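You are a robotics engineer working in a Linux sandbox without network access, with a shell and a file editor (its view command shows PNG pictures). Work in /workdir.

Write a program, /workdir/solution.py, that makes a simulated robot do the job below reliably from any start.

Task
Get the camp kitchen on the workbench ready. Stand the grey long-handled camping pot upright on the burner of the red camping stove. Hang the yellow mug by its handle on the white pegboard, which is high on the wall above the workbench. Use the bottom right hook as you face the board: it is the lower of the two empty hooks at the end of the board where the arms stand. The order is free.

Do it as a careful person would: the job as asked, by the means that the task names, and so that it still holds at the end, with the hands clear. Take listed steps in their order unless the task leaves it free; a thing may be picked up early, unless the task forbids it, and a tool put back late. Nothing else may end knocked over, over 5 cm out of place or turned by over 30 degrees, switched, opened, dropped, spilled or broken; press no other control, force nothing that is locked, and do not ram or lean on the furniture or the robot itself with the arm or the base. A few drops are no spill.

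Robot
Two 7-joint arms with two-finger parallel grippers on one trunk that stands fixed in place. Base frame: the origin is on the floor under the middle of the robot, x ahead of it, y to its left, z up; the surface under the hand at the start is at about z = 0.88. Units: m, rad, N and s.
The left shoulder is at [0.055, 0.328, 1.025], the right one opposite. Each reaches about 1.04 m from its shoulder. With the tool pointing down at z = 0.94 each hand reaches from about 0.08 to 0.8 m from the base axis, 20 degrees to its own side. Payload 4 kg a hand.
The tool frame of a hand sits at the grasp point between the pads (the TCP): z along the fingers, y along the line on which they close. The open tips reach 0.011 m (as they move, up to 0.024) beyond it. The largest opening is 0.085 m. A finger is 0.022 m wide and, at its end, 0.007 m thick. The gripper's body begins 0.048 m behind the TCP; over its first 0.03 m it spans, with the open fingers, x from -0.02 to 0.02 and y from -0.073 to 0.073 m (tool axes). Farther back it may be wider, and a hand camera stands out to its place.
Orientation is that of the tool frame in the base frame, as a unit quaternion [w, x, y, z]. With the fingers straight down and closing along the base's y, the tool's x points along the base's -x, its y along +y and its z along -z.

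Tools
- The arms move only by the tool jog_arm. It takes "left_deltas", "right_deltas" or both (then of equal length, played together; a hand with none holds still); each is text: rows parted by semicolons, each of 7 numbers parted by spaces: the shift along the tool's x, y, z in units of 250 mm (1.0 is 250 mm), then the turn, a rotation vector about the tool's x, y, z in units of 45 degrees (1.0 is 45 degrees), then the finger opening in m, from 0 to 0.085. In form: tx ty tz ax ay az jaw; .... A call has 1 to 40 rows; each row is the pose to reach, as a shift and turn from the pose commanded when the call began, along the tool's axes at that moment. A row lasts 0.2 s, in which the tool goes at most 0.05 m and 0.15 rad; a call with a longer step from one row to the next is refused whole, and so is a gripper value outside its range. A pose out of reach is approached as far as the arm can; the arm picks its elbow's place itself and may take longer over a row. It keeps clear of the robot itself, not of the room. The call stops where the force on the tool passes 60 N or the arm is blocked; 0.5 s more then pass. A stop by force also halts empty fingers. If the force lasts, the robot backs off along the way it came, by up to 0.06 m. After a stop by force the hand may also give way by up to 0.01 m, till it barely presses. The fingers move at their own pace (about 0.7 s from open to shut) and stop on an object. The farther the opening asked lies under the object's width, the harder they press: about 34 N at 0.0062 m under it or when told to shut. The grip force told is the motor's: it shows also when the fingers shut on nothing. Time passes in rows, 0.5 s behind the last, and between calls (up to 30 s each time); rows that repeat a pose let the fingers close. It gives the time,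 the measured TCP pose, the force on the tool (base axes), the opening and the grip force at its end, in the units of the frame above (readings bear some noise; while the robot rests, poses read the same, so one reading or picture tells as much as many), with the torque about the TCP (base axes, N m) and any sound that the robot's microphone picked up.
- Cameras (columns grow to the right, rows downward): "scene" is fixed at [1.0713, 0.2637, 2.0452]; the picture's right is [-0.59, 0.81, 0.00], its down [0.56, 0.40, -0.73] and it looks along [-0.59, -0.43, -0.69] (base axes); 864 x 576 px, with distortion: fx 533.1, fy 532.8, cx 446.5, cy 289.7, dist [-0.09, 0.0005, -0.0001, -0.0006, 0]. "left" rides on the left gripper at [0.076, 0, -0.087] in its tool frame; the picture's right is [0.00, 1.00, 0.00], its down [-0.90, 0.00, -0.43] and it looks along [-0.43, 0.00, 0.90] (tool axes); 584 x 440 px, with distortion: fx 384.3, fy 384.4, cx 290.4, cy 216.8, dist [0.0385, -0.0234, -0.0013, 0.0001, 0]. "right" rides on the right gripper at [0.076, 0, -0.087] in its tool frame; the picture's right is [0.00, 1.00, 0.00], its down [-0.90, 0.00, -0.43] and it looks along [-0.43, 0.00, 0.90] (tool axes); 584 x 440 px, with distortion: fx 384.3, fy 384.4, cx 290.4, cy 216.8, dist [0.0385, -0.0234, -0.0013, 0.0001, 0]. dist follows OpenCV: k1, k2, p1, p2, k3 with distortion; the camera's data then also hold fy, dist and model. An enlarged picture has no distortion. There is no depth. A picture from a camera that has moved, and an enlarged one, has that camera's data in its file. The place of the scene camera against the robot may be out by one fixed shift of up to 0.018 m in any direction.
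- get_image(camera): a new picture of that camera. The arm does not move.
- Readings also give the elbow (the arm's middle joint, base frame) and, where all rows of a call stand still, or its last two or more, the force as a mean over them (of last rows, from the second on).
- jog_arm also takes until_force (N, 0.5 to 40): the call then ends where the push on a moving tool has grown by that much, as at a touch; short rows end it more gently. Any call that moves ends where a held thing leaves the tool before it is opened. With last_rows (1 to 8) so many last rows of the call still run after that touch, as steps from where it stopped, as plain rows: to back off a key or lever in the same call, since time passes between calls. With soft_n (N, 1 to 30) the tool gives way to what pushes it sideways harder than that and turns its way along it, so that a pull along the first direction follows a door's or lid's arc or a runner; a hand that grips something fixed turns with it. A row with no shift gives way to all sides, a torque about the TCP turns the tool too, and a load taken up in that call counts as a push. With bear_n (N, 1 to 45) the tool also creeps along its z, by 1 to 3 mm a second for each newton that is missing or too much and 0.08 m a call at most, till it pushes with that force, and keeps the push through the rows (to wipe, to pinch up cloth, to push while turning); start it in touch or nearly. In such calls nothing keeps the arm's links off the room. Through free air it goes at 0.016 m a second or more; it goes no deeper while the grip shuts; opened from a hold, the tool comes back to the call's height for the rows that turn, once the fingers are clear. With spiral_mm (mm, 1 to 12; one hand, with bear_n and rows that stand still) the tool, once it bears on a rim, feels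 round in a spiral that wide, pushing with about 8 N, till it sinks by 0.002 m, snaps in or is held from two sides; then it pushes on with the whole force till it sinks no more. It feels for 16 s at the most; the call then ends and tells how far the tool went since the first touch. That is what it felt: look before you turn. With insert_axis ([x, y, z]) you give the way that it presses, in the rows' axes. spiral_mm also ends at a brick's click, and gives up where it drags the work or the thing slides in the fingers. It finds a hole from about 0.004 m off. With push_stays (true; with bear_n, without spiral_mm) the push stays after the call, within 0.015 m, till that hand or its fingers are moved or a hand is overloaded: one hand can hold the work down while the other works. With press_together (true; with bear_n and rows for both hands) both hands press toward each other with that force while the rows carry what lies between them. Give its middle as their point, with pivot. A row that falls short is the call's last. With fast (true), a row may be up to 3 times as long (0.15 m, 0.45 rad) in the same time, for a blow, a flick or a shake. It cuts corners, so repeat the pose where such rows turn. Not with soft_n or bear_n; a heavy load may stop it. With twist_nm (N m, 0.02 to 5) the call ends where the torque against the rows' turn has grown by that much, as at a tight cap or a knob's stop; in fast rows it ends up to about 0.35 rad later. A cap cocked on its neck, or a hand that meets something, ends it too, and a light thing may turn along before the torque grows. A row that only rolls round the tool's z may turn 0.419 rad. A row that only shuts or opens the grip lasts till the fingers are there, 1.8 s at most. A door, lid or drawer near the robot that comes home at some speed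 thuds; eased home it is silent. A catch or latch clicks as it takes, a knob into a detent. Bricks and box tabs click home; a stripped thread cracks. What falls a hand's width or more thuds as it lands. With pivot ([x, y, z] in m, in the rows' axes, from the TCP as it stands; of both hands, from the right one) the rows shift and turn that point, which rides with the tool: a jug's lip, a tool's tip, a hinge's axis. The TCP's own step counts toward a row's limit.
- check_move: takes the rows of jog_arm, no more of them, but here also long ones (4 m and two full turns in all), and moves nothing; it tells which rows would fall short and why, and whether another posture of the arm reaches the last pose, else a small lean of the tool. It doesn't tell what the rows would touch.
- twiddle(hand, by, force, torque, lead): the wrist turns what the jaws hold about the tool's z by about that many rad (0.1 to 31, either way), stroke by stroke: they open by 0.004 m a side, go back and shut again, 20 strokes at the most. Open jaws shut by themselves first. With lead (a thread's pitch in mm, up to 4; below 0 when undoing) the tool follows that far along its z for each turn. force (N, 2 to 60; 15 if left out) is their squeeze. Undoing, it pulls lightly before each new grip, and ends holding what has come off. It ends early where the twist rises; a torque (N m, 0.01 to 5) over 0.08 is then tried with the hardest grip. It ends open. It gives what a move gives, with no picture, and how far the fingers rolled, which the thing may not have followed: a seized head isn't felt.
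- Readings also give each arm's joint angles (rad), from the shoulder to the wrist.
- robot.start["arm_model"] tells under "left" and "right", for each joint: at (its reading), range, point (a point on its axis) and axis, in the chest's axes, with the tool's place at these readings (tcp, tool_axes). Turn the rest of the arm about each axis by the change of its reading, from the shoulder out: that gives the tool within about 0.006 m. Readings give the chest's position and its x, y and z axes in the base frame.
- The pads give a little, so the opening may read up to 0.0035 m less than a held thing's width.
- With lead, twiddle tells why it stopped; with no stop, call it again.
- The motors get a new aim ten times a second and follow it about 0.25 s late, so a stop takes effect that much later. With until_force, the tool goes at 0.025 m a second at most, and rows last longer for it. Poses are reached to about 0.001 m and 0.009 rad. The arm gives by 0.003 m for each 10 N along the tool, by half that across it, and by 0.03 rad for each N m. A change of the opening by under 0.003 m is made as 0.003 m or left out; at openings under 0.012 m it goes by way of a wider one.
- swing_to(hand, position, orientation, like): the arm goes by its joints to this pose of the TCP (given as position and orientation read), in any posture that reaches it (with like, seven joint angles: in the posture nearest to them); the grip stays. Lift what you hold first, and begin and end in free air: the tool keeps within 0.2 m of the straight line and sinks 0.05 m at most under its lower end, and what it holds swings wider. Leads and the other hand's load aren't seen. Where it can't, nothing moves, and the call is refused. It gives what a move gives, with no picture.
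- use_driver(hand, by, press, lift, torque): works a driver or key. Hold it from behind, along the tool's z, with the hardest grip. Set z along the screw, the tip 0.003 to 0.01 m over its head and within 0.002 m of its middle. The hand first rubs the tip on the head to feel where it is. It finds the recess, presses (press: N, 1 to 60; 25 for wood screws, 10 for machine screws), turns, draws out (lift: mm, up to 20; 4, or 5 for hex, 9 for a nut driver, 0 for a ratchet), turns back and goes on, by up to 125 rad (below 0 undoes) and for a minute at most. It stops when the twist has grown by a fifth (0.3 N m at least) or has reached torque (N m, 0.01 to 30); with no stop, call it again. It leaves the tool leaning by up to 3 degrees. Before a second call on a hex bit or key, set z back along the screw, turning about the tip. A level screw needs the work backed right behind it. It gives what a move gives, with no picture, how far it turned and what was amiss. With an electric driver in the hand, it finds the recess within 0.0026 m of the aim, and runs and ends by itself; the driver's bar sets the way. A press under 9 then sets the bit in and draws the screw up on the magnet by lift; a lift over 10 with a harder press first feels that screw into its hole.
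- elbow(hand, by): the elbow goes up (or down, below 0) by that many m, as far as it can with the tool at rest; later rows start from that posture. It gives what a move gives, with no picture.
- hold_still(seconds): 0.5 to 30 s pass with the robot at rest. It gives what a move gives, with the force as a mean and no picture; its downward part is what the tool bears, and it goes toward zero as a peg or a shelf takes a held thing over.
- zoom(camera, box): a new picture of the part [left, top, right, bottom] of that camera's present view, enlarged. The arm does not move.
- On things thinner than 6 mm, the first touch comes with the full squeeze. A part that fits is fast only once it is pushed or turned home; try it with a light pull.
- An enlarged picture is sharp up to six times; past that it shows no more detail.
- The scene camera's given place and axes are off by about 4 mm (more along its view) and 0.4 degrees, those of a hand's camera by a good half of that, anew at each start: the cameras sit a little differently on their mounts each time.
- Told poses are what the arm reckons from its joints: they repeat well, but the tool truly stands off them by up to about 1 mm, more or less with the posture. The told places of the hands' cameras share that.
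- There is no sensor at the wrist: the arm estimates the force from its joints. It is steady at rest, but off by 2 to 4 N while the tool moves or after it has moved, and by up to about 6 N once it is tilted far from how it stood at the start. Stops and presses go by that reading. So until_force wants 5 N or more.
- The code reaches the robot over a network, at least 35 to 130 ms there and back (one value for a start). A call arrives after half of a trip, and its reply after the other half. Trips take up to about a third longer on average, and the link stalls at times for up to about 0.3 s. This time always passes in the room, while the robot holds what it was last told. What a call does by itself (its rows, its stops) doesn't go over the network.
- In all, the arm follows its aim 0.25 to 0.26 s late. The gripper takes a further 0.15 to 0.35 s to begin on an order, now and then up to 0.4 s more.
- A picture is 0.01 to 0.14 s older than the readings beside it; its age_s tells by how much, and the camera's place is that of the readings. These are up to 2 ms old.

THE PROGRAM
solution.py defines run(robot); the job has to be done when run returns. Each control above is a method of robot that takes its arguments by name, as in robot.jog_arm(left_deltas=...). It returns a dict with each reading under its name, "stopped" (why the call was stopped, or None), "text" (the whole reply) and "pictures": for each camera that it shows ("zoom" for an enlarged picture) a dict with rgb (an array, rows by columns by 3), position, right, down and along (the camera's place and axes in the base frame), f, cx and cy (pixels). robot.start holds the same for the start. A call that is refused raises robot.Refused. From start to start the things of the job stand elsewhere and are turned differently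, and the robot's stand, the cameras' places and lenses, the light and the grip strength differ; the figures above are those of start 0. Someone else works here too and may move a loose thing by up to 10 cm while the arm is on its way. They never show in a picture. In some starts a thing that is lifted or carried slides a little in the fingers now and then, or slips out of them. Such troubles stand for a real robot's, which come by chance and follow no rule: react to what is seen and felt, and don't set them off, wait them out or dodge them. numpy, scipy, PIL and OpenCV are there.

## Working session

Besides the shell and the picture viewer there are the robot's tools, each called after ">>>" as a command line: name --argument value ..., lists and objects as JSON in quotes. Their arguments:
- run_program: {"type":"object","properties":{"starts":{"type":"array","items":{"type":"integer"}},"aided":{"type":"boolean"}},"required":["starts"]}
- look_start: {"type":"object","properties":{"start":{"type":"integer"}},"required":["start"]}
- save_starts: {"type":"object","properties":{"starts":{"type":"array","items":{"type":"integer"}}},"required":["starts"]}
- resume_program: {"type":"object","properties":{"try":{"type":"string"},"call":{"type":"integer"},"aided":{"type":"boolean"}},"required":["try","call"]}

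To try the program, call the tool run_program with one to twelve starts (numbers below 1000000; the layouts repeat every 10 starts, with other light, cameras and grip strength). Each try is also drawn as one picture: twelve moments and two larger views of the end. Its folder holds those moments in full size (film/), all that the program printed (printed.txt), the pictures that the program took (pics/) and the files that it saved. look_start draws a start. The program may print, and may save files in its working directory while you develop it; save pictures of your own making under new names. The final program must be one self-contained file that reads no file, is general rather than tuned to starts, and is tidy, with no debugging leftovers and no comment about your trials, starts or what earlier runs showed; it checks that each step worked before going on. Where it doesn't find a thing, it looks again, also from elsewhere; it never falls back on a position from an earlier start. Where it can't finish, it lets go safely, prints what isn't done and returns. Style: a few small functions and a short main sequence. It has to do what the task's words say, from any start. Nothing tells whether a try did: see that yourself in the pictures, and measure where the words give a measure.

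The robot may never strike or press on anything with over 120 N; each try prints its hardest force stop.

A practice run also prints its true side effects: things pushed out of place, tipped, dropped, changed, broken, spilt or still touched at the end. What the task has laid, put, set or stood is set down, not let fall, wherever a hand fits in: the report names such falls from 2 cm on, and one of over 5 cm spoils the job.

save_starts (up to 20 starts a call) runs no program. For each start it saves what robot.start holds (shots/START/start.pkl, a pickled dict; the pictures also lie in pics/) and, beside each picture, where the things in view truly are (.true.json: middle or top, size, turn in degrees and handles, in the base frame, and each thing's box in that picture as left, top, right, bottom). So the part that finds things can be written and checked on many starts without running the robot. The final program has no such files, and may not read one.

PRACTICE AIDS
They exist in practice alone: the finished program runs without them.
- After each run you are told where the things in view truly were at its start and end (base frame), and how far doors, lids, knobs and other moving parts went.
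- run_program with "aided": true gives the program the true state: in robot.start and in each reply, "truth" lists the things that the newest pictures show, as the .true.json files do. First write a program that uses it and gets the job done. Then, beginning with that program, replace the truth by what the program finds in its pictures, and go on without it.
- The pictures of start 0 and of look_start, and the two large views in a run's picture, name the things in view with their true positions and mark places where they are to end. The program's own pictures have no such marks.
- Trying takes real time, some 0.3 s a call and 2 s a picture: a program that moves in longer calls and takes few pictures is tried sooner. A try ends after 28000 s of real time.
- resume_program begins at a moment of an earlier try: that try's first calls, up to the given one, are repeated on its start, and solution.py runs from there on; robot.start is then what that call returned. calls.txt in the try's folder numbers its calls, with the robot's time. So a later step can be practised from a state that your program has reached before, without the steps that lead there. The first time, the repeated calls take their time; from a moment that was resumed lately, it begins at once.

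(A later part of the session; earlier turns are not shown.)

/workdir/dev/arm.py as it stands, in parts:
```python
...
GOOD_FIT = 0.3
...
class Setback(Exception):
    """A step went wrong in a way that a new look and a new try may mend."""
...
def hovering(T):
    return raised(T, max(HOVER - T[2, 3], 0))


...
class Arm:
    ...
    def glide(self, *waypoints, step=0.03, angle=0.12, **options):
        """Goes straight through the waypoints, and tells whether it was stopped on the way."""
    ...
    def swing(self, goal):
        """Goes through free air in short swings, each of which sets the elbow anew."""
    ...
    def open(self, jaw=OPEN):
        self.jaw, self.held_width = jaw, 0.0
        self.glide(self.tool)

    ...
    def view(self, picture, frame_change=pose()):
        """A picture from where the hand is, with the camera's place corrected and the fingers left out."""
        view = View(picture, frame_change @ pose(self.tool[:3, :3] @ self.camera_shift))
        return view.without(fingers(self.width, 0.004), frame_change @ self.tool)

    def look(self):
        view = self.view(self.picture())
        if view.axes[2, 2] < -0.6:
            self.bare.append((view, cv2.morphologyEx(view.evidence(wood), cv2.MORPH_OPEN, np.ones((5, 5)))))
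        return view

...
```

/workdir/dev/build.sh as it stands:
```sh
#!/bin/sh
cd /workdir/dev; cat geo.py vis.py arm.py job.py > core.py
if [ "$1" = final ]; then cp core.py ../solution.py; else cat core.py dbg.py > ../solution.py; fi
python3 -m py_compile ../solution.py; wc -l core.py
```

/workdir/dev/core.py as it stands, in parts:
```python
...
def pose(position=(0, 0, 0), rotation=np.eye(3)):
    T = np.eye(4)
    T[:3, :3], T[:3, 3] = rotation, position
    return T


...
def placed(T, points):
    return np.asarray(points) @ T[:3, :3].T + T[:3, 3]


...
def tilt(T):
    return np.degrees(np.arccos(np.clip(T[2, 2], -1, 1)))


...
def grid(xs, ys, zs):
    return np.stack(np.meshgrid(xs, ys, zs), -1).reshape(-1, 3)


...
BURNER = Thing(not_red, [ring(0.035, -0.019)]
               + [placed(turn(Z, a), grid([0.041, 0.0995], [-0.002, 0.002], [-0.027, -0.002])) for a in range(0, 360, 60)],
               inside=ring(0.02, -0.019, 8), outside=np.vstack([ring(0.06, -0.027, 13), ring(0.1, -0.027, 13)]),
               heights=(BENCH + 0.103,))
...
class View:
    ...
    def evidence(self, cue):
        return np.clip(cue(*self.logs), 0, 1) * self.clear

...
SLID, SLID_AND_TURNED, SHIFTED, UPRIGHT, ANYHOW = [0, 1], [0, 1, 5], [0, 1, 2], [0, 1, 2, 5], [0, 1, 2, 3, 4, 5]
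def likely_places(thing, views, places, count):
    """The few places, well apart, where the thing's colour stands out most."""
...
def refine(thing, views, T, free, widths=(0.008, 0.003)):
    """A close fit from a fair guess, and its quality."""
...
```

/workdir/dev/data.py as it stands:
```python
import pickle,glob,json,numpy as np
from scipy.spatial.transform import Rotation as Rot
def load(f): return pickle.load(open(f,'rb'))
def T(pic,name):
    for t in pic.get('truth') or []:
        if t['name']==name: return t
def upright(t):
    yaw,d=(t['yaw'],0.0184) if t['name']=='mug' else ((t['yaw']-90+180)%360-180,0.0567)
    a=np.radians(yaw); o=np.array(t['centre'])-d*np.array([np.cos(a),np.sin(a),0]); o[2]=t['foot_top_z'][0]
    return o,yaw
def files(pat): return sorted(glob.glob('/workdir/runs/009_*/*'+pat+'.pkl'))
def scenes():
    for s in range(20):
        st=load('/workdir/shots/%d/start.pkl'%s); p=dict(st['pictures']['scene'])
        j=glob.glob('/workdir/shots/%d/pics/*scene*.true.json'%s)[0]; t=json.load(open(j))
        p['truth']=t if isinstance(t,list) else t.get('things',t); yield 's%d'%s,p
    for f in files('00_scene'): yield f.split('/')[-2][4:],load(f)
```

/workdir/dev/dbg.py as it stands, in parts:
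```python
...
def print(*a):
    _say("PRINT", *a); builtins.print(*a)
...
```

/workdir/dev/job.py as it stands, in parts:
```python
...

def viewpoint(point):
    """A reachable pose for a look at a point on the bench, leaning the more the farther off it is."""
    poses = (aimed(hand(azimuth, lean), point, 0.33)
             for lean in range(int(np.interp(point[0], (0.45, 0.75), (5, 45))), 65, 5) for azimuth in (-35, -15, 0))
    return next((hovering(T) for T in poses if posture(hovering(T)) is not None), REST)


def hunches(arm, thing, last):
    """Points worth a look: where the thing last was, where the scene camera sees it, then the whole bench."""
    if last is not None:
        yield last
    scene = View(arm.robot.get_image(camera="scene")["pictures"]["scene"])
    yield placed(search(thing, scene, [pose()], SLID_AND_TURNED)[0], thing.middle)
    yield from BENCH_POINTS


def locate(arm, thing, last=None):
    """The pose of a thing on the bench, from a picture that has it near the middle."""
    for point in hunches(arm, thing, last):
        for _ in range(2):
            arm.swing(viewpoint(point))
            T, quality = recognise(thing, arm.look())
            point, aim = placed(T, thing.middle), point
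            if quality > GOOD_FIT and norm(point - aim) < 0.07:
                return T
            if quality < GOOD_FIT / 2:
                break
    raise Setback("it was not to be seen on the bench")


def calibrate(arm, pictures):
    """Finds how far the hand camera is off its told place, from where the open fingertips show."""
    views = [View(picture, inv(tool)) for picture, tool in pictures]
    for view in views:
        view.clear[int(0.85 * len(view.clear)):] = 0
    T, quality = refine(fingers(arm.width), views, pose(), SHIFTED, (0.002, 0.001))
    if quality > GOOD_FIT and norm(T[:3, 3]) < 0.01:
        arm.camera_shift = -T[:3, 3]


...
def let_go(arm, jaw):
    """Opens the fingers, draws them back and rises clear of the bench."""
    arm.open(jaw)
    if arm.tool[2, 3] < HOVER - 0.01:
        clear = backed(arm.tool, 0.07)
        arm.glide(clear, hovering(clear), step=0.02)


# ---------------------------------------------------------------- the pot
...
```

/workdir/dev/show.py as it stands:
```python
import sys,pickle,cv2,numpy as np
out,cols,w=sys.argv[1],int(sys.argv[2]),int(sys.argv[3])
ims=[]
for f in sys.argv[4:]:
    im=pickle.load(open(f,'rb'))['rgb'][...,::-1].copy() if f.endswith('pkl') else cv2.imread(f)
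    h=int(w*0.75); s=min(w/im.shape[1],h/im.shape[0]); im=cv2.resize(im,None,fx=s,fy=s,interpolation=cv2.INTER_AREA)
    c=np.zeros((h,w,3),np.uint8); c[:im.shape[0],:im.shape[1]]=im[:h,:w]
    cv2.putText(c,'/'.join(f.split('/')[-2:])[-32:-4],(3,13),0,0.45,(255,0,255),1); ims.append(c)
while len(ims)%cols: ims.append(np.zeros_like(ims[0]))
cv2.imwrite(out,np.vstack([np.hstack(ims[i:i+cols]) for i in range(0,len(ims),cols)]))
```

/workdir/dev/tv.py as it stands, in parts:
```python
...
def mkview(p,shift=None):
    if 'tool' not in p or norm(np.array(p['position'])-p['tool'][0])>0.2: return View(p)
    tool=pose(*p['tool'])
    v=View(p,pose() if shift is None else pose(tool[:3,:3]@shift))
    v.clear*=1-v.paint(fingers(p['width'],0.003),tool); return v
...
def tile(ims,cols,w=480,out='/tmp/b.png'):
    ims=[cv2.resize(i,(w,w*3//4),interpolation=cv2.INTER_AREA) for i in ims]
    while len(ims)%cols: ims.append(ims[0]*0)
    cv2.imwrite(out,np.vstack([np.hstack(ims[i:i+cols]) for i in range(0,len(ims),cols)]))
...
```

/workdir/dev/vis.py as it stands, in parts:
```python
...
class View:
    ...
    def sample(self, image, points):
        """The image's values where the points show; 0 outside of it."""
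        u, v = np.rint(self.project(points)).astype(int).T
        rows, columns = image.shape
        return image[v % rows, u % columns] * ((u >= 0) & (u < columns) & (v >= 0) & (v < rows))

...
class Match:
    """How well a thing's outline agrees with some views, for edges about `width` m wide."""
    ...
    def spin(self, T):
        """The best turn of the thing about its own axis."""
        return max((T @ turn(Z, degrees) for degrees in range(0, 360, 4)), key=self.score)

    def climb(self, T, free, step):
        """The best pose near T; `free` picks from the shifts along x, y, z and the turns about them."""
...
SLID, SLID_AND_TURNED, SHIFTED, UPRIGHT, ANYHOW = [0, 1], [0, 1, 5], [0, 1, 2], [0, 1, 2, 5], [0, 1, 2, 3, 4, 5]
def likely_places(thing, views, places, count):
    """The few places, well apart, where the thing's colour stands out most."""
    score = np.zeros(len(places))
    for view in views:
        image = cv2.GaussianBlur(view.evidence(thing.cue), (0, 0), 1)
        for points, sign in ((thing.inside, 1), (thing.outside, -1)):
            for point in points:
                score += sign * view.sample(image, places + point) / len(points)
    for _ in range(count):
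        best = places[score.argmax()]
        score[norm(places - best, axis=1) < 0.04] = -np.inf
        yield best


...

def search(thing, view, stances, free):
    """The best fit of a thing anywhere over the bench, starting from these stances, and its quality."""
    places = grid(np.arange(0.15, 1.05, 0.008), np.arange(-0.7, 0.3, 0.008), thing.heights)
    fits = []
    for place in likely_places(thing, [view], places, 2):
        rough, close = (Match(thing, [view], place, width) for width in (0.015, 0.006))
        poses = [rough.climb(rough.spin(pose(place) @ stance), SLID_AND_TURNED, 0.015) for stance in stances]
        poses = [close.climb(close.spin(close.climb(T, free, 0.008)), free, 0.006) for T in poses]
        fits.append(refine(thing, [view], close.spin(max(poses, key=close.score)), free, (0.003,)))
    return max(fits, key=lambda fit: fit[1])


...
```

View /tmp/a.png

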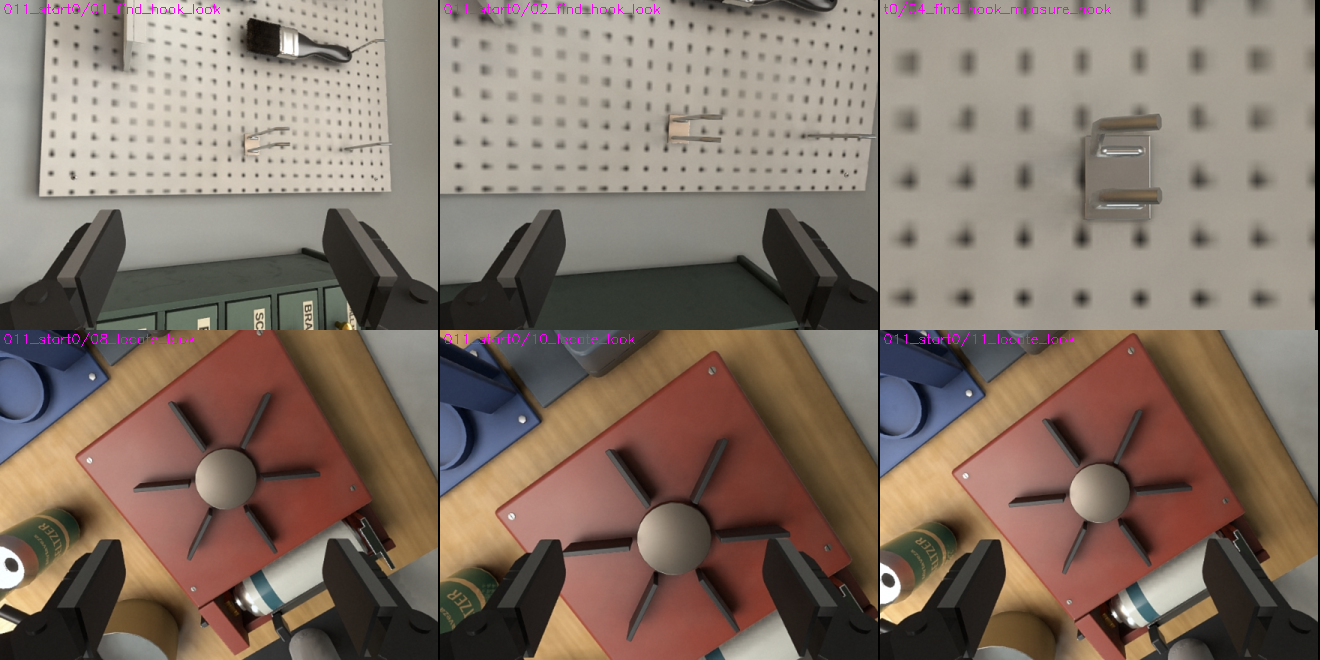

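```bash
cd /workdir; cat > dev/t10.py <<'E'
exec(open('/workdir/dev/tv.py').read())
ims=[]
for n in ('08','10','11'):
    p=load(glob.glob('/workdir/runs/011_start0/%s*.pkl'%n)[0]); v=mkview(p)
    ev=v.evidence(BURNER.cue); ims.append(cv2.cvtColor(np.uint8(ev*255),cv2.COLOR_GRAY2BGR))
    places = grid(np.arange(0.15, 1.05, 0.008), np.arange(-0.7, 0.3, 0.008), BURNER.heights)
    print([np.round(x,3).tolist() for x in likely_places(BURNER,[v],places,4)])
    print(refine(BURNER,[v],pose((0.515,-0.41,0.983)),UPRIGHT)[1])
tile(ims,3,440)
E
python3 dev/t10.py
```

```text
[[0.302, -0.548, 0.983], [0.518, -0.42, 0.983], [0.342, -0.556, 0.983], [0.278, -0.38, 0.983]]
0.41893731977392795
[[0.494, -0.276, 0.983], [0.518, -0.42, 0.983], [0.446, -0.564, 0.983], [0.574, -0.604, 0.983]]
0.424161830053341
[[0.302, -0.556, 0.983], [0.31, -0.388, 0.983], [0.518, -0.42, 0.983], [0.422, -0.196, 0.983]]
0.39390882117429143
```

View /tmp/b.png

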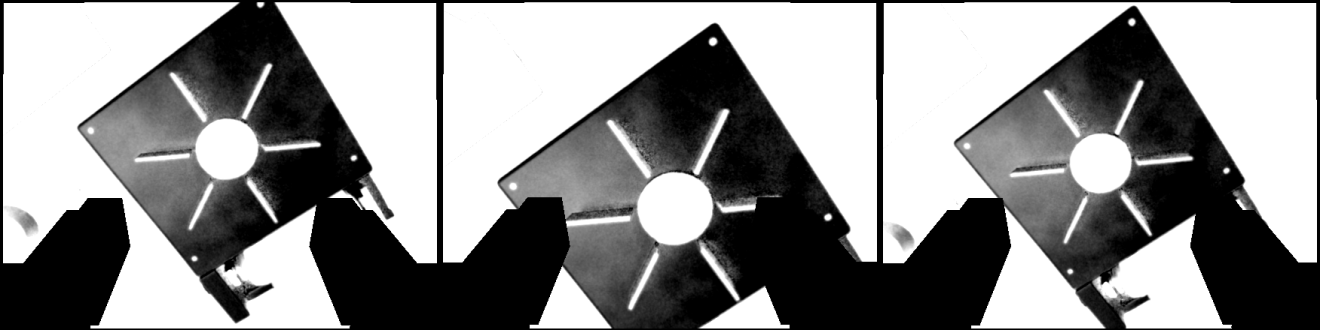

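```bash
cd /workdir/dev; python3 - <<'E'
s=open('vis.py').read()
s=s.replace("image = cv2.GaussianBlur(view.evidence(thing.cue), (0, 0), 1)","image = cv2.GaussianBlur(view.evidence(thing.cue) - view.clear / 2, (0, 0), 1)")
open('vis.py','w').write(s)
s=open('job.py').read()
s=s.replace("norm(point - aim) < 0.07","norm((point - aim)[:2]) < 0.07")
open('job.py','w').write(s)
E
python3 t10.py; cat t8.py; sh build.sh
```

```text
[[0.518, -0.42, 0.983], [0.366, -0.404, 0.983], [0.566, -0.564, 0.983], [0.654, -0.42, 0.983]]
0.41893731977392795
[[0.518, -0.42, 0.983], [0.494, -0.268, 0.983], [0.446, -0.564, 0.983], [0.566, -0.564, 0.983]]
0.424161830053341
[[0.518, -0.42, 0.983], [0.358, -0.396, 0.983], [0.574, -0.564, 0.983], [0.422, -0.244, 0.983]]
0.39390882117429143
exec(open('/workdir/dev/tv.py').read())
runs=sorted(glob.glob('/workdir/runs/009_*')); res={}; t0=time.time()
for d in runs[int(sys.argv[1])::2]:
    sh=calib(d)
    for pat,th,name in (('home',POT,'camping pot'),('pot_hi',POT,'camping pot'),('pot_done',POT,'camping pot'),('burner',BURNER,'butane table stove trivet'),('mug_far',MUG,'mug'),('mug_hi',MUG,'mug'),('mug_top',MUG,'mug'),('burner',MUG,None),('mug_top',POT,None),('mug_hi',BURNER,None)):
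        fs=sorted(glob.glob(d+'/*_%s.pkl'%pat))
        if not fs: continue
        p=load(fs[0]); t=T(p,name); v=mkview(p,sh); t1=time.time()
        Tm,q=recognise(th,v)
        if t is None: res.setdefault(pat+' none',[]).append([0,0,0,0,0,q*10,time.time()-t1]); continue
        o,y=upright(t) if 'centre' in t else (np.array(t['top']),heading(Tm))
        res.setdefault(pat,[]).append([*(Tm[:3,3]-o)*1000,wrap(heading(Tm)-y),tilt(Tm),q*10,time.time()-t1])
for k in sorted(res):
    a=np.array(res[k]); print('%-14s'%k,len(a),'mean',a.mean(0),'max',abs(a).max(0)[:6],'qmin %.2f'%(a[:,5].min()/10))
745 core.py
```

```bash
cd /workdir/dev; (timeout 550 python3 t8.py 0 > /tmp/t8a.txt 2>&1 &) ; sleep 1; echo started
```

```text
started
```

>>> run_program --starts '[0]' --aided true

```text
start 0: the program ran to its end; ended at 508 s after 253 calls; force stops 0; side effects: none; picture: runs/012_start0/film.png
truly, at the start (base frame, m): camping pot middle [0.424, -0.12, 0.923], turned 110.0 degrees; butane table stove trivet top [0.515, -0.41, 0.983], turned 180.0 degrees; mug middle [0.78, -0.139, 0.936], turned -90.0 degrees; bottom right pegboard hook top [0.632, -0.571, 1.553], turned 180.0 degrees; butane table stove knob middle [0.355, -0.271, 0.918], turned to 0.0 degrees (shut 0.0, open 180.0); butane canister middle [0.353, -0.41, 0.922], turned 180.0 degrees; butane table stove canister lock middle [0.333, -0.472, 0.936], slid to 0.0 (shut 0.0, open 0.016); butane table stove middle [0.47, -0.41, 0.931], turned 180.0 degrees; chalk drawer middle [0.384, -0.562, 1.278], slid to 0.0 (shut 0.0, open 0.105); felt pads drawer middle [0.281, -0.562, 1.278], slid to 0.0 (shut 0.0, open 0.105); eyelets drawer middle [0.384, -0.562, 1.346], slid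 to 0.0 (shut 0.0, open 0.105); rivets drawer middle [0.281, -0.562, 1.346], slid to 0.0 (shut 0.0, open 0.105); empty seltzer can middle [0.58, -0.16, 0.941], turned -20.0 degrees; fuses drawer middle [0.384, -0.562, 1.414], slid to 0.0 (shut 0.0, open 0.105); cotters drawer middle [0.178, -0.562, 1.346], slid to 0.0 (shut 0.0, open 0.105); can crusher lever middle [0.731, -0.329, 1.231], turned to 88.0 degrees (shut 0.0, open 88.0)
truly, at the end (base frame, m): camping pot middle [0.495, -0.361, 1.026], turned -159.0 degrees; butane table stove trivet top [0.515, -0.41, 0.983], turned 180.0 degrees; mug middle [0.78, -0.139, 0.936], turned -90.0 degrees; bottom right pegboard hook top [0.632, -0.571, 1.553], turned 180.0 degrees; butane canister middle [0.353, -0.41, 0.922], turned 180.0 degrees; butane table stove canister lock middle [0.333, -0.472, 0.936], slid to 0.0 (shut 0.0, open 0.016); butane table stove knob middle [0.355, -0.271, 0.918], turned to 0.0 degrees (shut 0.0, open 180.0); chalk drawer middle [0.384, -0.562, 1.278], slid to 0.0 (shut 0.0, open 0.105); felt pads drawer middle [0.281, -0.562, 1.278], slid to 0.0 (shut 0.0, open 0.105); butane table stove middle [0.47, -0.41, 0.931], turned 180.0 degrees; shims drawer middle [0.178, -0.562, 1.278], slid to 0.0 (shut 0.0, open 0.105); eyelets drawer middle [0.384, -0.562, 1.346], slid to 0.0 (shut 0.0, open 0.105); rivets drawer middle [0.281, -0.562, 1.346], slid to 0.0 (shut 0.0, open 0.105); cotters drawer middle [0.178, -0.562, 1.346], slid to 0.0 (shut 0.0, open 0.105); fuses drawer middle [0.384, -0.562, 1.414], slid to 0.0 (shut 0.0, open 0.105); wire nuts drawer middle [0.281, -0.562, 1.414], slid to 0.0 (shut 0.0, open 0.105)
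truly, parts that move: butane table stove knob turns from 0 (shut) to 180 (open) degrees: 0 at the start, 0 to 0 on the way, 0 at the end; butane table stove canister lock slides from 0 (shut) to 16 (open) mm: 0 at the start, 0 to 0 on the way, 0 at the end; chalk drawer slides from 0 (shut) to 105 (open) mm: 0 at the start, 0 to 0 on the way, 0 at the end; felt pads drawer slides from 0 (shut) to 105 (open) mm: 0 at the start, 0 to 0 on the way, 0 at the end; eyelets drawer slides from 0 (shut) to 105 (open) mm: 0 at the start, 0 to 0 on the way, 0 at the end; rivets drawer slides from 0 (shut) to 105 (open) mm: 0 at the start, 0 to 0 on the way, 0 at the end; fuses drawer slides from 0 (shut) to 105 (open) mm: 0 at the start, 0 to 0 on the way, 0 at the end; cotters drawer slides from 0 (shut) to 105 (open) mm: 0 at the start, 0 to 0 on the way, 0 at the end
mug: it was not to be seen on the bench
mug: it was not to be seen on the bench
mug: it was not to be seen on the bench
mug: it was not to be seen on the bench
mug: it was not to be seen on the bench
mug: it was not to be seen on the bench
mug: it was not to be seen on the bench
mug: it was not to be seen on the bench
mug: it was not to be seen on the bench
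mug: it was not to be seen on the bench
mug: it was not to be seen on the bench
mug: it was not to be seen on the bench
45, in run
    hang_mug(arm, hook, placed(spots[0], 0.02 * X) * (1, 1, 0) + BENCH * Z)
    ~~~~~~~~^^^^^^^^^^^^^^^^^^^^^^^^^^^^^^^^^^^^^^^^^^^^^^^^^^^^^^^^^^^^^^^
  File "solution.py", line 734, in hang_mug
    raise Setback("too many tries went wrong")
<run_path>.Setback: too many tries went wrong
```

```bash
cd /workdir; cat /tmp/t8a.txt; sed -n 26,95p runs/012_start0/log.txt | sed 's/ F \[[^]]*\]//; s/ q \[[^]]*\]//' | cut -c1-170
```

```text
burner         6 mean [ 0.8 -0.5  0.3  0.   0.   5.9  0.3] max [1.4 1.2 1.7 0.  0.  6.2] qmin 0.56
burner none    6 mean [0. 0. 0. 0. 0. 0. 2.] max [0.  0.  0.  0.  0.  0.2] qmin 0.00
home           6 mean [ 0.1 -0.7 -1.3  0.3  0.   4.6  1.6] max [1.4 1.7 3.  1.  0.  5.5] qmin 0.38
mug_far        6 mean [-209.3  -32.2    7.2   -7.7   29.5    1.3    2. ] max [396.2 153.2  37.1 139.8  89.4   4.3] qmin 0.00
mug_hi         6 mean [-73.4  -9.6   3.9   0.8  14.9   3.4   2.2] max [244.2  54.   32.4  90.   89.1   5.6] qmin 0.00
mug_hi none    6 mean [0.  0.  0.  0.  0.  0.3 0.3] max [0.  0.  0.  0.  0.  0.5] qmin 0.02
mug_top        5 mean [ -45.2 -169.9    8.5  -47.5   18.1    0.     1.8] max [233.1 217.   42.7  83.   90.6   0. ] qmin 0.00
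mug_top none   5 mean [0.  0.  0.  0.  0.  1.7 1.5] max [0.  0.  0.  0.  0.  2.4] qmin 0.12
pot_done       6 mean [ 0.7 -0.5 -0.2  0.   0.   5.9  1.9] max [1.5 1.1 1.3 0.2 0.  6.1] qmin 0.56
pot_hi         6 mean [-0.2 -1.4 -0.5  0.2  0.   4.8  1.7] max [1.1 2.  1.9 0.6 0.  5.4] qmin 0.40
   #19 t41 locate swing (0.5338 -0.3361 1.3144 y14 t104) w 0.0851 pot[0.424, -0.12, 0.923] y110.0 t0 mug[0.78, -0.139, 0.936] y-90.0 t0 
   #20 t43 locate swing (0.5293 -0.3719 1.2484 y-10 t138) w 0.0851 pot[0.424, -0.12, 0.923] y110.0 t0 mug[0.78, -0.139, 0.936] y-90.0 t0 
   #21 t46 locate swing (0.5232 -0.4083 1.1835 y-35 t168) w 0.0851 pot[0.424, -0.12, 0.923] y110.0 t0 mug[0.78, -0.139, 0.936] y-90.0 t0 
   #22 pic 08 locate look pot[0.424, -0.12, 0.923] y110.0 t0 mug[0.78, -0.139, 0.936] y-90.0 t0
recognise in locate -> (0.5157 -0.4098 0.9837 y0 t0) 0.41
   #23 pic 09 locate hunches pot[0.424, -0.12, 0.923] y110.0 t0 mug[0.78, -0.139, 0.936] y-90.0 t0
   #24 t50 locate swing (0.4019 -0.1510 1.1748 y-35 t175) w 0.0851 pot[0.424, -0.12, 0.923] y110.0 t0 mug[0.78, -0.139, 0.936] y-90.0 t0 
   #25 pic 10 locate look pot[0.424, -0.12, 0.923] y110.0 t0 mug[0.78, -0.139, 0.936] y-90.0 t0
recognise in locate -> (0.3715 -0.1396 0.8786 y20 t0) 0.45
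plan_pot in move_pot -> (0.0554 0.0403 0.0570 y-54 t180) (0.5157 -0.4098 0.9837 y110 t0)
   #26 t53 open glide (0.4021 -0.1513 1.1749 y-35 t175) w 0.0401 pot[0.424, -0.12, 0.923] y110.0 t0 mug[0.78, -0.139, 0.936] y-90.0 t0 
   #27 t54 take swing (0.4096 -0.0827 1.1195 y-34 t180) w 0.0401 pot[0.424, -0.12, 0.923] y110.0 t0 mug[0.78, -0.139, 0.936] y-90.0 t0 
   #28 t55 take glide (0.4087 -0.0820 1.0150 y-33 t180) w 0.0401 pot[0.424, -0.12, 0.923] y110.0 t0 mug[0.78, -0.139, 0.936] y-90.0 t0 
   #29 pic 11 take look pot[0.424, -0.12, 0.923] y110.0 t0 mug[0.78, -0.139, 0.936] y-90.0 t0
refine in take -> (0.3709 -0.1395 0.8786 y20 t0) 0.53
   #30 t58 take glide (0.4100 -0.0824 0.9717 y-34 t180) w 0.0401 pot[0.424, -0.12, 0.923] y110.0 t0 mug[0.78, -0.139, 0.936] y-90.0 t0 
   #31 pic 12 take look pot[0.424, -0.12, 0.923] y110.0 t0 mug[0.78, -0.139, 0.936] y-90.0 t0
refine in take -> (0.3703 -0.1391 0.8786 y20 t0) 0.52
   #32 t60 take glide (0.4083 -0.0819 0.9354 y-33 t180) w 0.0401 pot[0.424, -0.12, 0.923] y110.0 t0 mug[0.78, -0.139, 0.936] y-90.0 t0 
   #33 pic 13 take look pot[0.424, -0.12, 0.923] y110.0 t0 mug[0.78, -0.139, 0.936] y-90.0 t0
refine in take -> (0.3701 -0.1392 0.8786 y20 t0) 0.49
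   #34 t62 shut glide (0.4076 -0.0825 0.9370 y-34 t179) w 0.0029 pot[0.427, -0.116, 0.924] y110.0 t1 mug[0.78, -0.139, 0.936] y-90.0 t0 
   #35 t63 move_pot glide (0.4079 -0.0812 0.9479 y-34 t179) w 0.0029 pot[0.427, -0.114, 0.934] y111.0 t5 mug[0.78, -0.139, 0.936] y-90.0 t0 
   #36 t68 move_pot glide (0.4596 -0.3711 1.0726 y56 t180) w 0.0029 pot[0.493, -0.352, 1.059] y-160.0 t3 mug[0.78, -0.139, 0.936] y-90.0 t0 
   #37 pic 14 move_pot grip_now pot[0.493, -0.353, 1.059] y-160.0 t3 mug[0.78, -0.139, 0.936] y-90.0 t0
refine in grip_now -> (0.0067 0.0588 0.0566 y-53 t176) 0.57
   #38 t69 set_down glide (0.4619 -0.3796 1.0494 y57 t176) w 0.0029 pot[0.495, -0.361, 1.035] y-159.0 t2 mug[0.78, -0.139, 0.936] y-90.0 t0 
   #39 t71 set_down glide (0.4609 -0.3800 1.0405 y57 t176) w 0.0029 pot[0.495, -0.361, 1.027] y-159.0 t2 mug[0.78, -0.139, 0.936] y-90.0 t0 STOP stopped in row 7 (right h
   #40 t72 open glide (0.4614 -0.3789 1.0408 y56 t176) w 0.0401 pot[0.495, -0.361, 1.026] y-159.0 t0 mug[0.78, -0.139, 0.936] y-90.0 t0 
   #41 t74 let_go glide (0.4589 -0.3750 1.1202 y56 t176) w 0.0401 pot[0.495, -0.361, 1.026] y-159.0 t0 mug[0.78, -0.139, 0.936] y-90.0 t0 
   #42 t76 locate swing (0.4768 -0.3871 1.1574 y11 t176) w 0.0401 pot[0.495, -0.361, 1.026] y-159.0 t0 mug[0.78, -0.139, 0.936] y-90.0 t0 
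   #43 t80 locate swing (0.4952 -0.4001 1.1957 y-35 t174) w 0.0401 pot[0.495, -0.361, 1.026] y-159.0 t0 mug[0.78, -0.139, 0.936] y-90.0 t0 
   #44 pic 15 locate look pot[0.495, -0.361, 1.026] y-159.0 t0 mug[0.78, -0.139, 0.936] y-90.0 t0
recognise in locate -> (0.4963 -0.4053 0.9873 y-2 t22) 0.65
   #45 t83 locate swing (0.5339 -0.4244 1.2812 y-35 t166) w 0.0401 pot[0.495, -0.361, 1.026] y-159.0 t0 mug[0.78, -0.139, 0.936] y-90.0 t0 
   #46 pic 16 locate look pot[0.495, -0.361, 1.026] y-159.0 t0 mug[0.78, -0.139, 0.936] y-90.0 t0
recognise in locate -> (0.5165 -0.4140 0.9811 y-143 t0) 0.50
   #47 pic 17 find_burner_by look pot[0.495, -0.361, 1.026] y-159.0 t0 mug[0.78, -0.139, 0.936] y-90.0 t0
refine in find_burner_by -> (0.5159 -0.4098 0.9837 y0 t0) 0.31
   #48 pic 18 locate hunches pot[0.495, -0.361, 1.026] y-159.0 t0 mug[0.78, -0.139, 0.936] y-90.0 t0
   #49 t88 locate swing (0.6100 -0.2358 1.2008 y-35 t150) w 0.0401 pot[0.495, -0.361, 1.026] y-159.0 t0 mug[0.78, -0.139, 0.936] y-90.0 t0 
   #50 t90 locate swing (0.6867 -0.0475 1.1191 y-35 t135) w 0.0401 pot[0.495, -0.361, 1.026] y-159.0 t0 mug[0.78, -0.139, 0.936] y-90.0 t0 
   #51 pic 19 locate look pot[0.495, -0.361, 1.026] y-159.0 t0 mug[0.78, -0.139, 0.936] y-90.0 t0
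recognise in locate -> (0.6819 -0.1568 0.8897 y-81 t23) 0.01
   #52 t95 locate swing (0.4582 -0.2267 1.1201 y-35 t175) w 0.0401 pot[0.495, -0.361, 1.026] y-159.0 t0 mug[0.78, -0.139, 0.936] y-90.0 t0 
   #53 pic 20 locate look pot[0.495, -0.361, 1.026] y-159.0 t0 mug[0.78, -0.139, 0.936] y-90.0 t0
recognise in locate -> (0.2527 -0.2206 0.9223 y-87 t91) 0.00
   #54 t99 locate swing (0.5484 -0.4190 1.1201 y-35 t162) w 0.0401 pot[0.495, -0.361, 1.026] y-159.0 t0 mug[0.78, -0.139, 0.936] y-90.0 t0 
   #55 pic 21 locate look pot[0.495, -0.361, 1.026] y-159.0 t0 mug[0.78, -0.139, 0.936] y-90.0 t0
recognise in locate -> (0.4380 -0.4290 0.8800 y52 t0) 0.00
   #56 t102 locate swing (0.5982 -0.2592 1.1199 y-35 t151) w 0.0401 pot[0.495, -0.361, 1.026] y-159.0 t0 mug[0.78, -0.139, 0.936] y-90.0 t0 
   #57 t105 locate swing (0.6481 -0.0994 1.1197 y-35 t139) w 0.0401 pot[0.495, -0.361, 1.026] y-159.0 t0 mug[0.78, -0.139, 0.936] y-90.0 t0 
   #58 pic 22 locate look pot[0.495, -0.361, 1.026] y-159.0 t0 mug[0.78, -0.139, 0.936] y-90.0 t0
recognise in locate -> (0.6195 -0.1913 0.8788 y-35 t0) 0.01
   #59 t109 locate swing (0.5483 0.0008 1.1207 y-35 t162) w 0.0401 pot[0.495, -0.361, 1.026] y-159.0 t0 mug[0.78, -0.139, 0.936] y-90.0 t0 
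   #60 pic 23 locate look pot[0.495, -0.361, 1.026] y-159.0 t0 mug[0.78, -0.139, 0.936] y-90.0 t0
recognise in locate -> (0.4044 -0.0174 0.9224 y-91 t88) 0.00
   #61 t113 locate swing (0.4430 -0.1881 1.1206 y-35 t168) w 0.0401 pot[0.495, -0.361, 1.026] y-159.0 t0 mug[0.78, -0.139, 0.936] y-90.0 t0 
   #62 t116 locate swing (0.3386 -0.3773 1.1201 y-35 t175) w 0.0401 pot[0.495, -0.361, 1.026] y-159.0 t0 mug[0.78, -0.139, 0.936] y-90.0 t0 
   #63 pic 24 locate look pot[0.495, -0.361, 1.026] y-159.0 t0 mug[0.78, -0.139, 0.936] y-90.0 t0
recognise in locate -> (0.1880 -0.3754 0.8827 y-11 t0) 0.00
PRINT mug: it was not to be seen on the bench
   #64 t119 open glide (0.3388 -0.3771 1.1202 y-35 t175) w 0.0851 pot[0.495, -0.361, 1.026] y-159.0 t0 mug[0.78, -0.139, 0.936] y-90.0 t0 
   #65 pic 25 locate hunches pot[0.495, -0.361, 1.026] y-159.0 t0 mug[0.78, -0.139, 0.936] y-90.0 t0
   #66 t123 locate swing (0.5133 -0.2131 1.1200 y-35 t155) w 0.0851 pot[0.495, -0.361, 1.026] y-159.0 t0 mug[0.78, -0.139, 0.936] y-90.0 t0 
   #67 t125 locate swing (0.6875 -0.0481 1.1197 y-35 t135) w 0.0851 pot[0.495, -0.361, 1.026] y-159.0 t0 mug[0.78, -0.139, 0.936] y-90.0 t0 
   #68 pic 26 locate look pot[0.495, -0.361, 1.026] y-159.0 t0 mug[0.78, -0.139, 0.936] y-90.0 t0
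recognise in locate -> (0.5985 -0.1642 0.9296 y-73 t99) 0.01
   #69 t130 locate swing (0.4588 -0.2273 1.1201 y-35 t175) w 0.0851 pot[0.495, -0.361, 1.026] y-159.0 t0 mug[0.78, -0.139, 0.936] y-90.0 t0 
   #70 pic 27 locate look pot[0.495, -0.361, 1.026] y-159.0 t0 mug[0.78, -0.139, 0.936] y-90.0 t0
```

```bash
cd /workdir/dev; python3 - <<'E'
s=open('vis.py').read()
old=s[s.index("    score = np.zeros(len(places))"):s.index("    for _ in range(count):")]
new='''    score = np.zeros(len(places))
    for view in views:
        image = cv2.GaussianBlur(view.evidence(thing.cue), (0, 0), 1)
        inside = np.mean([view.sample(image, places + point) for point in thing.inside], axis=0)
        outside = np.mean([view.sample(view.clear - image, places + point) for point in thing.outside], axis=0)
        score += inside * outside ** 2
'''
s=s.replace(old,new)
open('vis.py','w').write(s)
E
python3 t10.py; cat t7.py; cd ..; python3 dev/show.py /tmp/a.png 3 440 runs/012_start0/{13,14,15,16,19,22}*.pkl; cd dev; python3 t8.py 0
```

```text
[[0.518, -0.42, 0.983], [0.494, -0.388, 0.983], [0.558, -0.412, 0.983], [0.374, -0.404, 0.983]]
0.41893731977392795
[[0.518, -0.42, 0.983], [0.526, -0.38, 0.983], [0.558, -0.412, 0.983], [0.542, -0.452, 0.983]]
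0.424161830053341
[[0.518, -0.42, 0.983], [0.494, -0.388, 0.983], [0.374, -0.388, 0.983], [0.558, -0.412, 0.983]]
0.39390882117429143
exec(open('/workdir/dev/tv.py').read())
runs=sorted(glob.glob('/workdir/runs/009_*')); ims=[]
wall=grid(np.arange(.45,.85,.004),np.arange(-.72,-.42,.006),np.arange(1.35,1.7,.004))
for d in runs:
    sh=calib(d); P=lambda n: load(glob.glob(d+'/*_%s.pkl'%n)[0])
    vs=[mkview(P('survey%d'%k),sh) for k in (0,2)]
    tip=np.array(T(P('fine8'),'bottom right pegboard hook')['top'])+[0,.037,.0167]
    t0=time.time(); out=d[-7:]; fits=[]
    for pl in likely_places(HOOK,vs,wall,3):
        m=Match(HOOK,vs,pl,0.003); Tm=m.climb(pose(pl),SHIFTED,0.003); fits.append((m.quality(Tm),Tm))
        out+=' %s %.2f'%(np.round((Tm[:3,3]-tip)*1000).astype(int),m.quality(Tm))
    Tm=max(fits,key=lambda f:f[0])[1]
    for names in (('finez42','finez8'),('fine42','fine8')):
        vs=[mkview(P(n),sh) for n in names]
        T2,q=refine(HOOK,vs,Tm,UPRIGHT); out+=' | %s y%.1f %.2f'%((T2[:3,3]-tip)*1000,heading(T2),q)
        if d[-2:] in('21','26') and 'z' in names[0]: ims+=[overlay(v,[(HOOK,T2)]) for v in vs]
    print(out,'%.0fs'%(time.time()-t0),flush=True)
tile(ims,4)
burner         6 mean [ 0.8 -0.5  0.3  0.   0.   5.9  0.4] max [1.4 1.2 1.7 0.  0.  6.2] qmin 0.56
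burner none    6 mean [0.  0.  0.  0.  0.  0.3 2.5] max [0.  0.  0.  0.  0.  0.4] qmin 0.02
home           6 mean [ 0.1 -0.7 -1.3  0.3  0.   4.6  1.7] max [1.5 1.7 3.1 1.  0.  5.5] qmin 0.38
mug_far        6 mean [ 3.3 -0.7 -2.9  0.6  0.   3.5  2.4] max [4.1 2.6 4.5 1.3 0.  4.3] qmin 0.22
mug_hi         6 mean [ 0.8 -0.5 -0.4  1.3  0.   4.9  2.5] max [1.8 1.9 1.6 1.6 0.  5.6] qmin 0.40
mug_hi none    6 mean [0.  0.  0.  0.  0.  0.3 0.4] max [0.  0.  0.  0.  0.  0.4] qmin 0.02
mug_top        5 mean [0.5 0.2 0.2 0.2 0.  5.2 2.9] max [0.9 1.  1.6 0.4 0.  5.8] qmin 0.44
mug_top none   5 mean [0.  0.  0.  0.  0.  1.7 1.5] max [0. 0. 0. 0. 0. 2.] qmin 0.13
pot_done       6 mean [ 0.7 -0.5 -0.2  0.   0.   5.9  1.9] max [1.4 1.1 1.3 0.1 0.  6.1] qmin 0.56
pot_hi         6 mean [-0.2 -1.4 -0.6  0.2  0.   4.8  1.8] max [1.1 2.  1.9 0.7 0.  5.4] qmin 0.41
```

View /tmp/a.png

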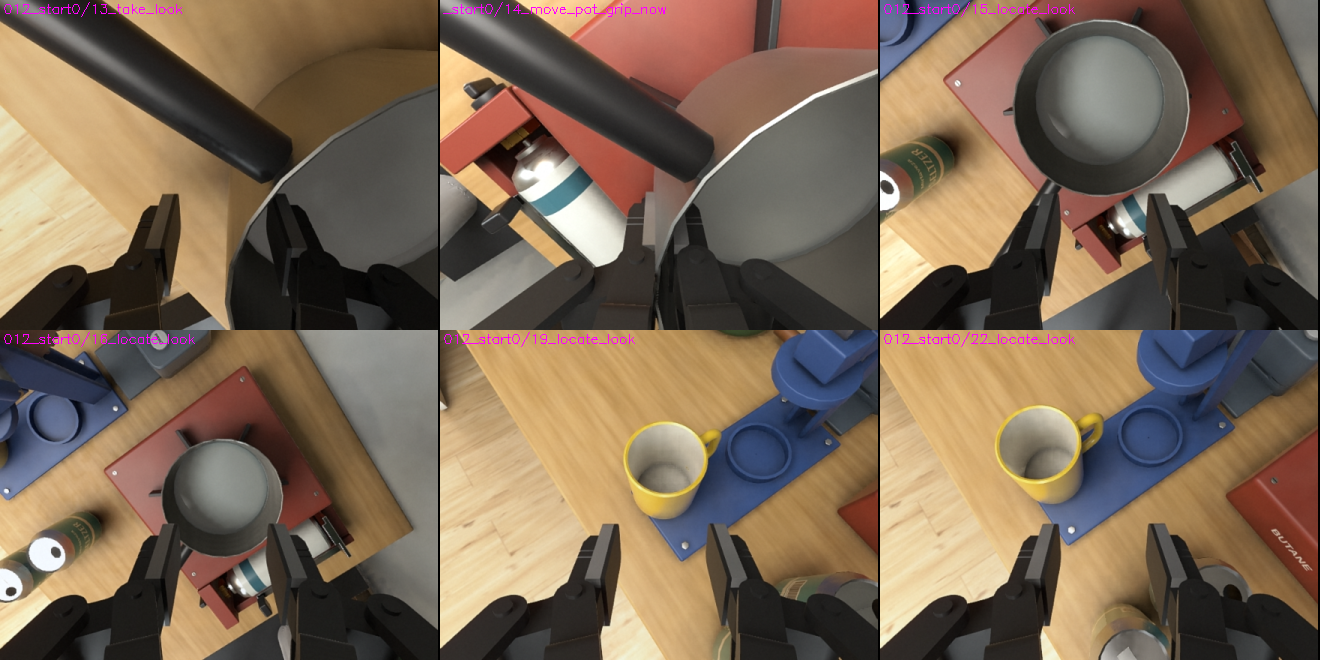

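```bash
cd /workdir/dev; python3 - <<'E'
s=open('vis.py').read()
old=s[s.index("def search("):]
new='''def search(thing, views, stances, free):
    """The best fit of a thing anywhere over the bench, starting from these stances, and its quality."""
    places = grid(np.arange(0.15, 1.05, 0.008), np.arange(-0.7, 0.3, 0.008), thing.heights)
    fits = []
    for place in likely_places(thing, views, places, 2):
        rough, close = (Match(thing, views, place, width) for width in (0.015, 0.006))
        poses = [rough.climb(rough.spin(pose(place) @ stance), SLID_AND_TURNED, 0.015) for stance in stances]
        poses = [close.climb(close.spin(close.climb(T, free, 0.008)), free, 0.006) for T in poses]
        fits.append(refine(thing, views, close.spin(max(poses, key=close.score)), free, (0.003,)))
    return max(fits, key=lambda fit: fit[1])


def recognise(thing, views):
    """A thing's pose and the fit's quality; it counts as standing unless a fallen pose fits clearly better."""
    standing = search(thing, views, [pose()], UPRIGHT)
    fallen = search(thing, views, [pose()] + thing.falls, ANYHOW) if thing.falls else standing
    return fallen if tilt(fallen[0]) > 8 and fallen[1] > 1.1 * standing[1] else standing
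'''
s=s.replace(old,new)
open('vis.py','w').write(s)
s=open('job.py').read()
s=s.replace('''def viewpoint(point):''','''def viewpoint(point, azimuths):''').replace("for azimuth in (-35, -15, 0))","for azimuth in azimuths)")
s=s.replace("search(thing, scene, [pose()]","search(thing, [scene], [pose()]")
old=s[s.index("def locate("):s.index("def calibrate(")]
new='''def locate(arm, thing, last=None):
    """The pose of a thing on the bench, from two pictures taken from different sides."""
    for point in hunches(arm, thing, last):
        views = []
        for azimuths, needed in (((-35, -20), GOOD_FIT / 2), ((-75, 10), GOOD_FIT)):
            arm.swing(viewpoint(point, azimuths))
            views.append(arm.look())
            T, quality = recognise(thing, views)
            point = placed(T, thing.middle)
            if quality < needed:
                break
        else:
            return T
    raise Setback("it was not to be seen on the bench")


'''
s=s.replace(old,new)
s=s.replace('''        arm.glide(clear, hovering(clear), step=0.02)
''','''        arm.glide(clear, hovering(clear), step=0.02)
    arm.open()
''')
open('job.py','w').write(s)
s=open('t8.py').read()
s=s.replace("recognise(th,v)","recognise(th,[v])")
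open('t8.py','w').write(s)
E
sh build.sh; python3 t7.py | cut -c1-150
```

```text
748 core.py
start20 [ 0  1 -1] 0.52 [ -7  31 -25] 0.23 [ -38  -60 -216] 0.17 | [ 0.4  0.9 -0. ] y0.3 0.61 | [ 0.1 -0.1  0.2] y-0.1 0.54 2s
start21 [ 1  3 -3] 0.57 [ -3  24 -11] 0.30 [ -38  -66 -217] 0.20 | [ 0.6  0.5 -0.5] y-0.1 0.68 | [ 0.5  0.6 -0.6] y0.1 0.56 2s
start22 [ 1 -2  1] 0.62 [ 1 -2  2] 0.63 [ -6  19 -25] 0.19 | [ 0.3 -0.6  0.5] y0.2 0.67 | [ 0.4  1.3 -1.3] y0.0 0.60 2s
start23 [ -7  23 -16] 0.38 [ 1 -1  0] 0.50 [ -86   61 -180] 0.20 | [ 0.4  0.3 -0. ] y0.2 0.64 | [0.5 0.2 0.1] y0.2 0.55 2s
start24 [-1 -2  2] 0.63 [ -14  -43 -188] 0.16 [-1 -2  2] 0.64 | [-0.6  0.9  1.1] y0.2 0.66 | [-0.7  0.4  0.9] y-0.2 0.60 2s
start25 [ -88  115 -198] 0.24 [ -88  117 -149] 0.21 [-88 106 -21] 0.22 | [ -88.3  115.1 -197.7] y0.0 0.00 | [ -88.3  115.1 -197.7] y0.0 0.00 2s
start26 [ 1 -1  0] 0.66 [  1 -36   1] 0.36 [ -7  36 -25] 0.25 | [ 1.1 -1.7  1. ] y-0.0 0.69 | [0.7 0.3 0.1] y0.3 0.62 2s
start27 [ 0  5 -2] 0.51 [ -8  52 -13] 0.29 [ -87   88 -198] 0.20 | [ 0.3 -1.1  0.6] y-0.2 0.65 | [ 0.4 -0.6  0.2] y-0.2 0.57 2s
start28 [ 0 -1  0] 0.47 [ -38  -65 -216] 0.18 [ -14  -46 -186] 0.16 | [ 0.2 -0.5  0.7] y-0.2 0.51 | [-0.1  1.8 -2.9] y-0.8 0.42 2s
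start29 [ 0 -1 -1] 0.55 [ 0  3 -3] 0.58 [ -14  -53 -186] 0.18 | [-0.2 -1.   0.2] y0.2 0.64 | [-0.3  0.2 -1.2] y-0.3 0.57 2s
start33 [-5 25 -7] 0.41 [1 2 3] 0.57 [-16  58 -25] 0.27 | [0.2 2.7 0.6] y0.3 0.66 | [0.4 2.9 0.1] y0.4 0.62 2s
start37 [ -85   94 -181] 0.23 [-1 16 -7] 0.42 [-84  86 -34] 0.22 | [0.7 0.5 0.6] y0.1 0.67 | [0.7 0.5 0.6] y0.2 0.55 2s
```

>>> run_program --starts '[0]' --aided true

```text
start 0: the program ran to its end; ended at 145 s after 83 calls; force stops 1, the hardest at 69 N; side effects: none; picture: runs/013_start0/film.png
truly, at the start (base frame, m): camping pot middle [0.424, -0.12, 0.923], turned 110.0 degrees; butane table stove trivet top [0.515, -0.41, 0.983], turned 180.0 degrees; mug middle [0.78, -0.139, 0.936], turned -90.0 degrees; bottom right pegboard hook top [0.632, -0.571, 1.553], turned 180.0 degrees; butane table stove knob middle [0.355, -0.271, 0.918], turned to 0.0 degrees (shut 0.0, open 180.0); butane canister middle [0.353, -0.41, 0.922], turned 180.0 degrees; butane table stove canister lock middle [0.333, -0.472, 0.936], slid to 0.0 (shut 0.0, open 0.016); butane table stove middle [0.47, -0.41, 0.931], turned 180.0 degrees; chalk drawer middle [0.384, -0.562, 1.278], slid to 0.0 (shut 0.0, open 0.105); felt pads drawer middle [0.281, -0.562, 1.278], slid to 0.0 (shut 0.0, open 0.105); eyelets drawer middle [0.384, -0.562, 1.346], slid to 0.0 (shut 0.0, open 0.105); rivets drawer middle [0.281, -0.562, 1.346], slid to 0.0 (shut 0.0, open 0.105); empty seltzer can middle [0.58, -0.16, 0.941], turned -20.0 degrees; fuses drawer middle [0.384, -0.562, 1.414], slid to 0.0 (shut 0.0, open 0.105); cotters drawer middle [0.178, -0.562, 1.346], slid to 0.0 (shut 0.0, open 0.105); can crusher lever middle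 [0.731, -0.329, 1.231], turned to 88.0 degrees (shut 0.0, open 88.0)
truly, at the end (base frame, m): camping pot middle [0.498, -0.362, 1.026], turned -159.0 degrees; butane table stove trivet top [0.515, -0.41, 0.983], turned 180.0 degrees; mug middle [0.78, -0.139, 0.936], turned -90.0 degrees; bottom right pegboard hook top [0.632, -0.571, 1.553], turned 180.0 degrees; fuses drawer middle [0.384, -0.562, 1.414], slid to 0.0 (shut 0.0, open 0.105); can crusher lever middle [0.731, -0.329, 1.231], turned to 88.0 degrees (shut 0.0, open 88.0); felt pads drawer middle [0.281, -0.562, 1.278], slid to 0.0 (shut 0.0, open 0.105); screws drawer middle [0.384, -0.562, 1.482], slid to 0.0 (shut 0.0, open 0.105); rivets drawer middle [0.281, -0.562, 1.346], slid to 0.0 (shut 0.0, open 0.105); wire nuts drawer middle [0.281, -0.562, 1.414], slid to 0.0 (shut 0.0, open 0.105); braces drawer middle [0.384, -0.562, 1.55], slid to 0.0 (shut 0.0, open 0.105); can crusher ram middle [0.75, -0.25, 1.108], slid to 0.115 (shut 0.0, open 0.115); anchors drawer middle [0.281, -0.562, 1.482], slid to 0.0 (shut 0.0, open 0.105); shims drawer middle [0.178, -0.562, 1.278], slid to 0.0 (shut 0.0, open 0.105); butane table stove middle [0.47, -0.41, 0.931], turned 180.0 degrees; cotters drawer middle [0.178, -0.562, 1.346], slid to 0.0 (shut 0.0, open 0.105)
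truly, parts that move: butane table stove knob turns from 0 (shut) to 180 (open) degrees: 0 at the start, 0 to 0 on the way, 0 at the end; butane table stove canister lock slides from 0 (shut) to 16 (open) mm: 0 at the start, 0 to 0 on the way, 0 at the end; chalk drawer slides from 0 (shut) to 105 (open) mm: 0 at the start, 0 to 0 on the way, 0 at the end; felt pads drawer slides from 0 (shut) to 105 (open) mm: 0 at the start, 0 to 0 on the way, 0 at the end; eyelets drawer slides from 0 (shut) to 105 (open) mm: 0 at the start, 0 to 0 on the way, 0 at the end; rivets drawer slides from 0 (shut) to 105 (open) mm: 0 at the start, 0 to 0 on the way, 0 at the end; fuses drawer slides from 0 (shut) to 105 (open) mm: 0 at the start, 0 to 0 on the way, 0 at the end; cotters drawer slides from 0 (shut) to 105 (open) mm: 0 at the start, 0 to 0 on the way, 0 at the end
pot: it was not to be seen on the bench
pot: the arm did not get there
pot: the arm did not get there
))
    ~~~~^^^^^^^^^^^^^^^
  File "solution.py", line 747, in run
    stand_pot(arm, spots)
    ~~~~~~~~~^^^^^^^^^^^^
  File "solution.py", line 615, in stand_pot
    if norm(pot[:2, 3] - burner[:2, 3]) < 0.15:
                         ~~~~~~^^^^^^^
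TypeError: 'NoneType' object is not subscriptable
```

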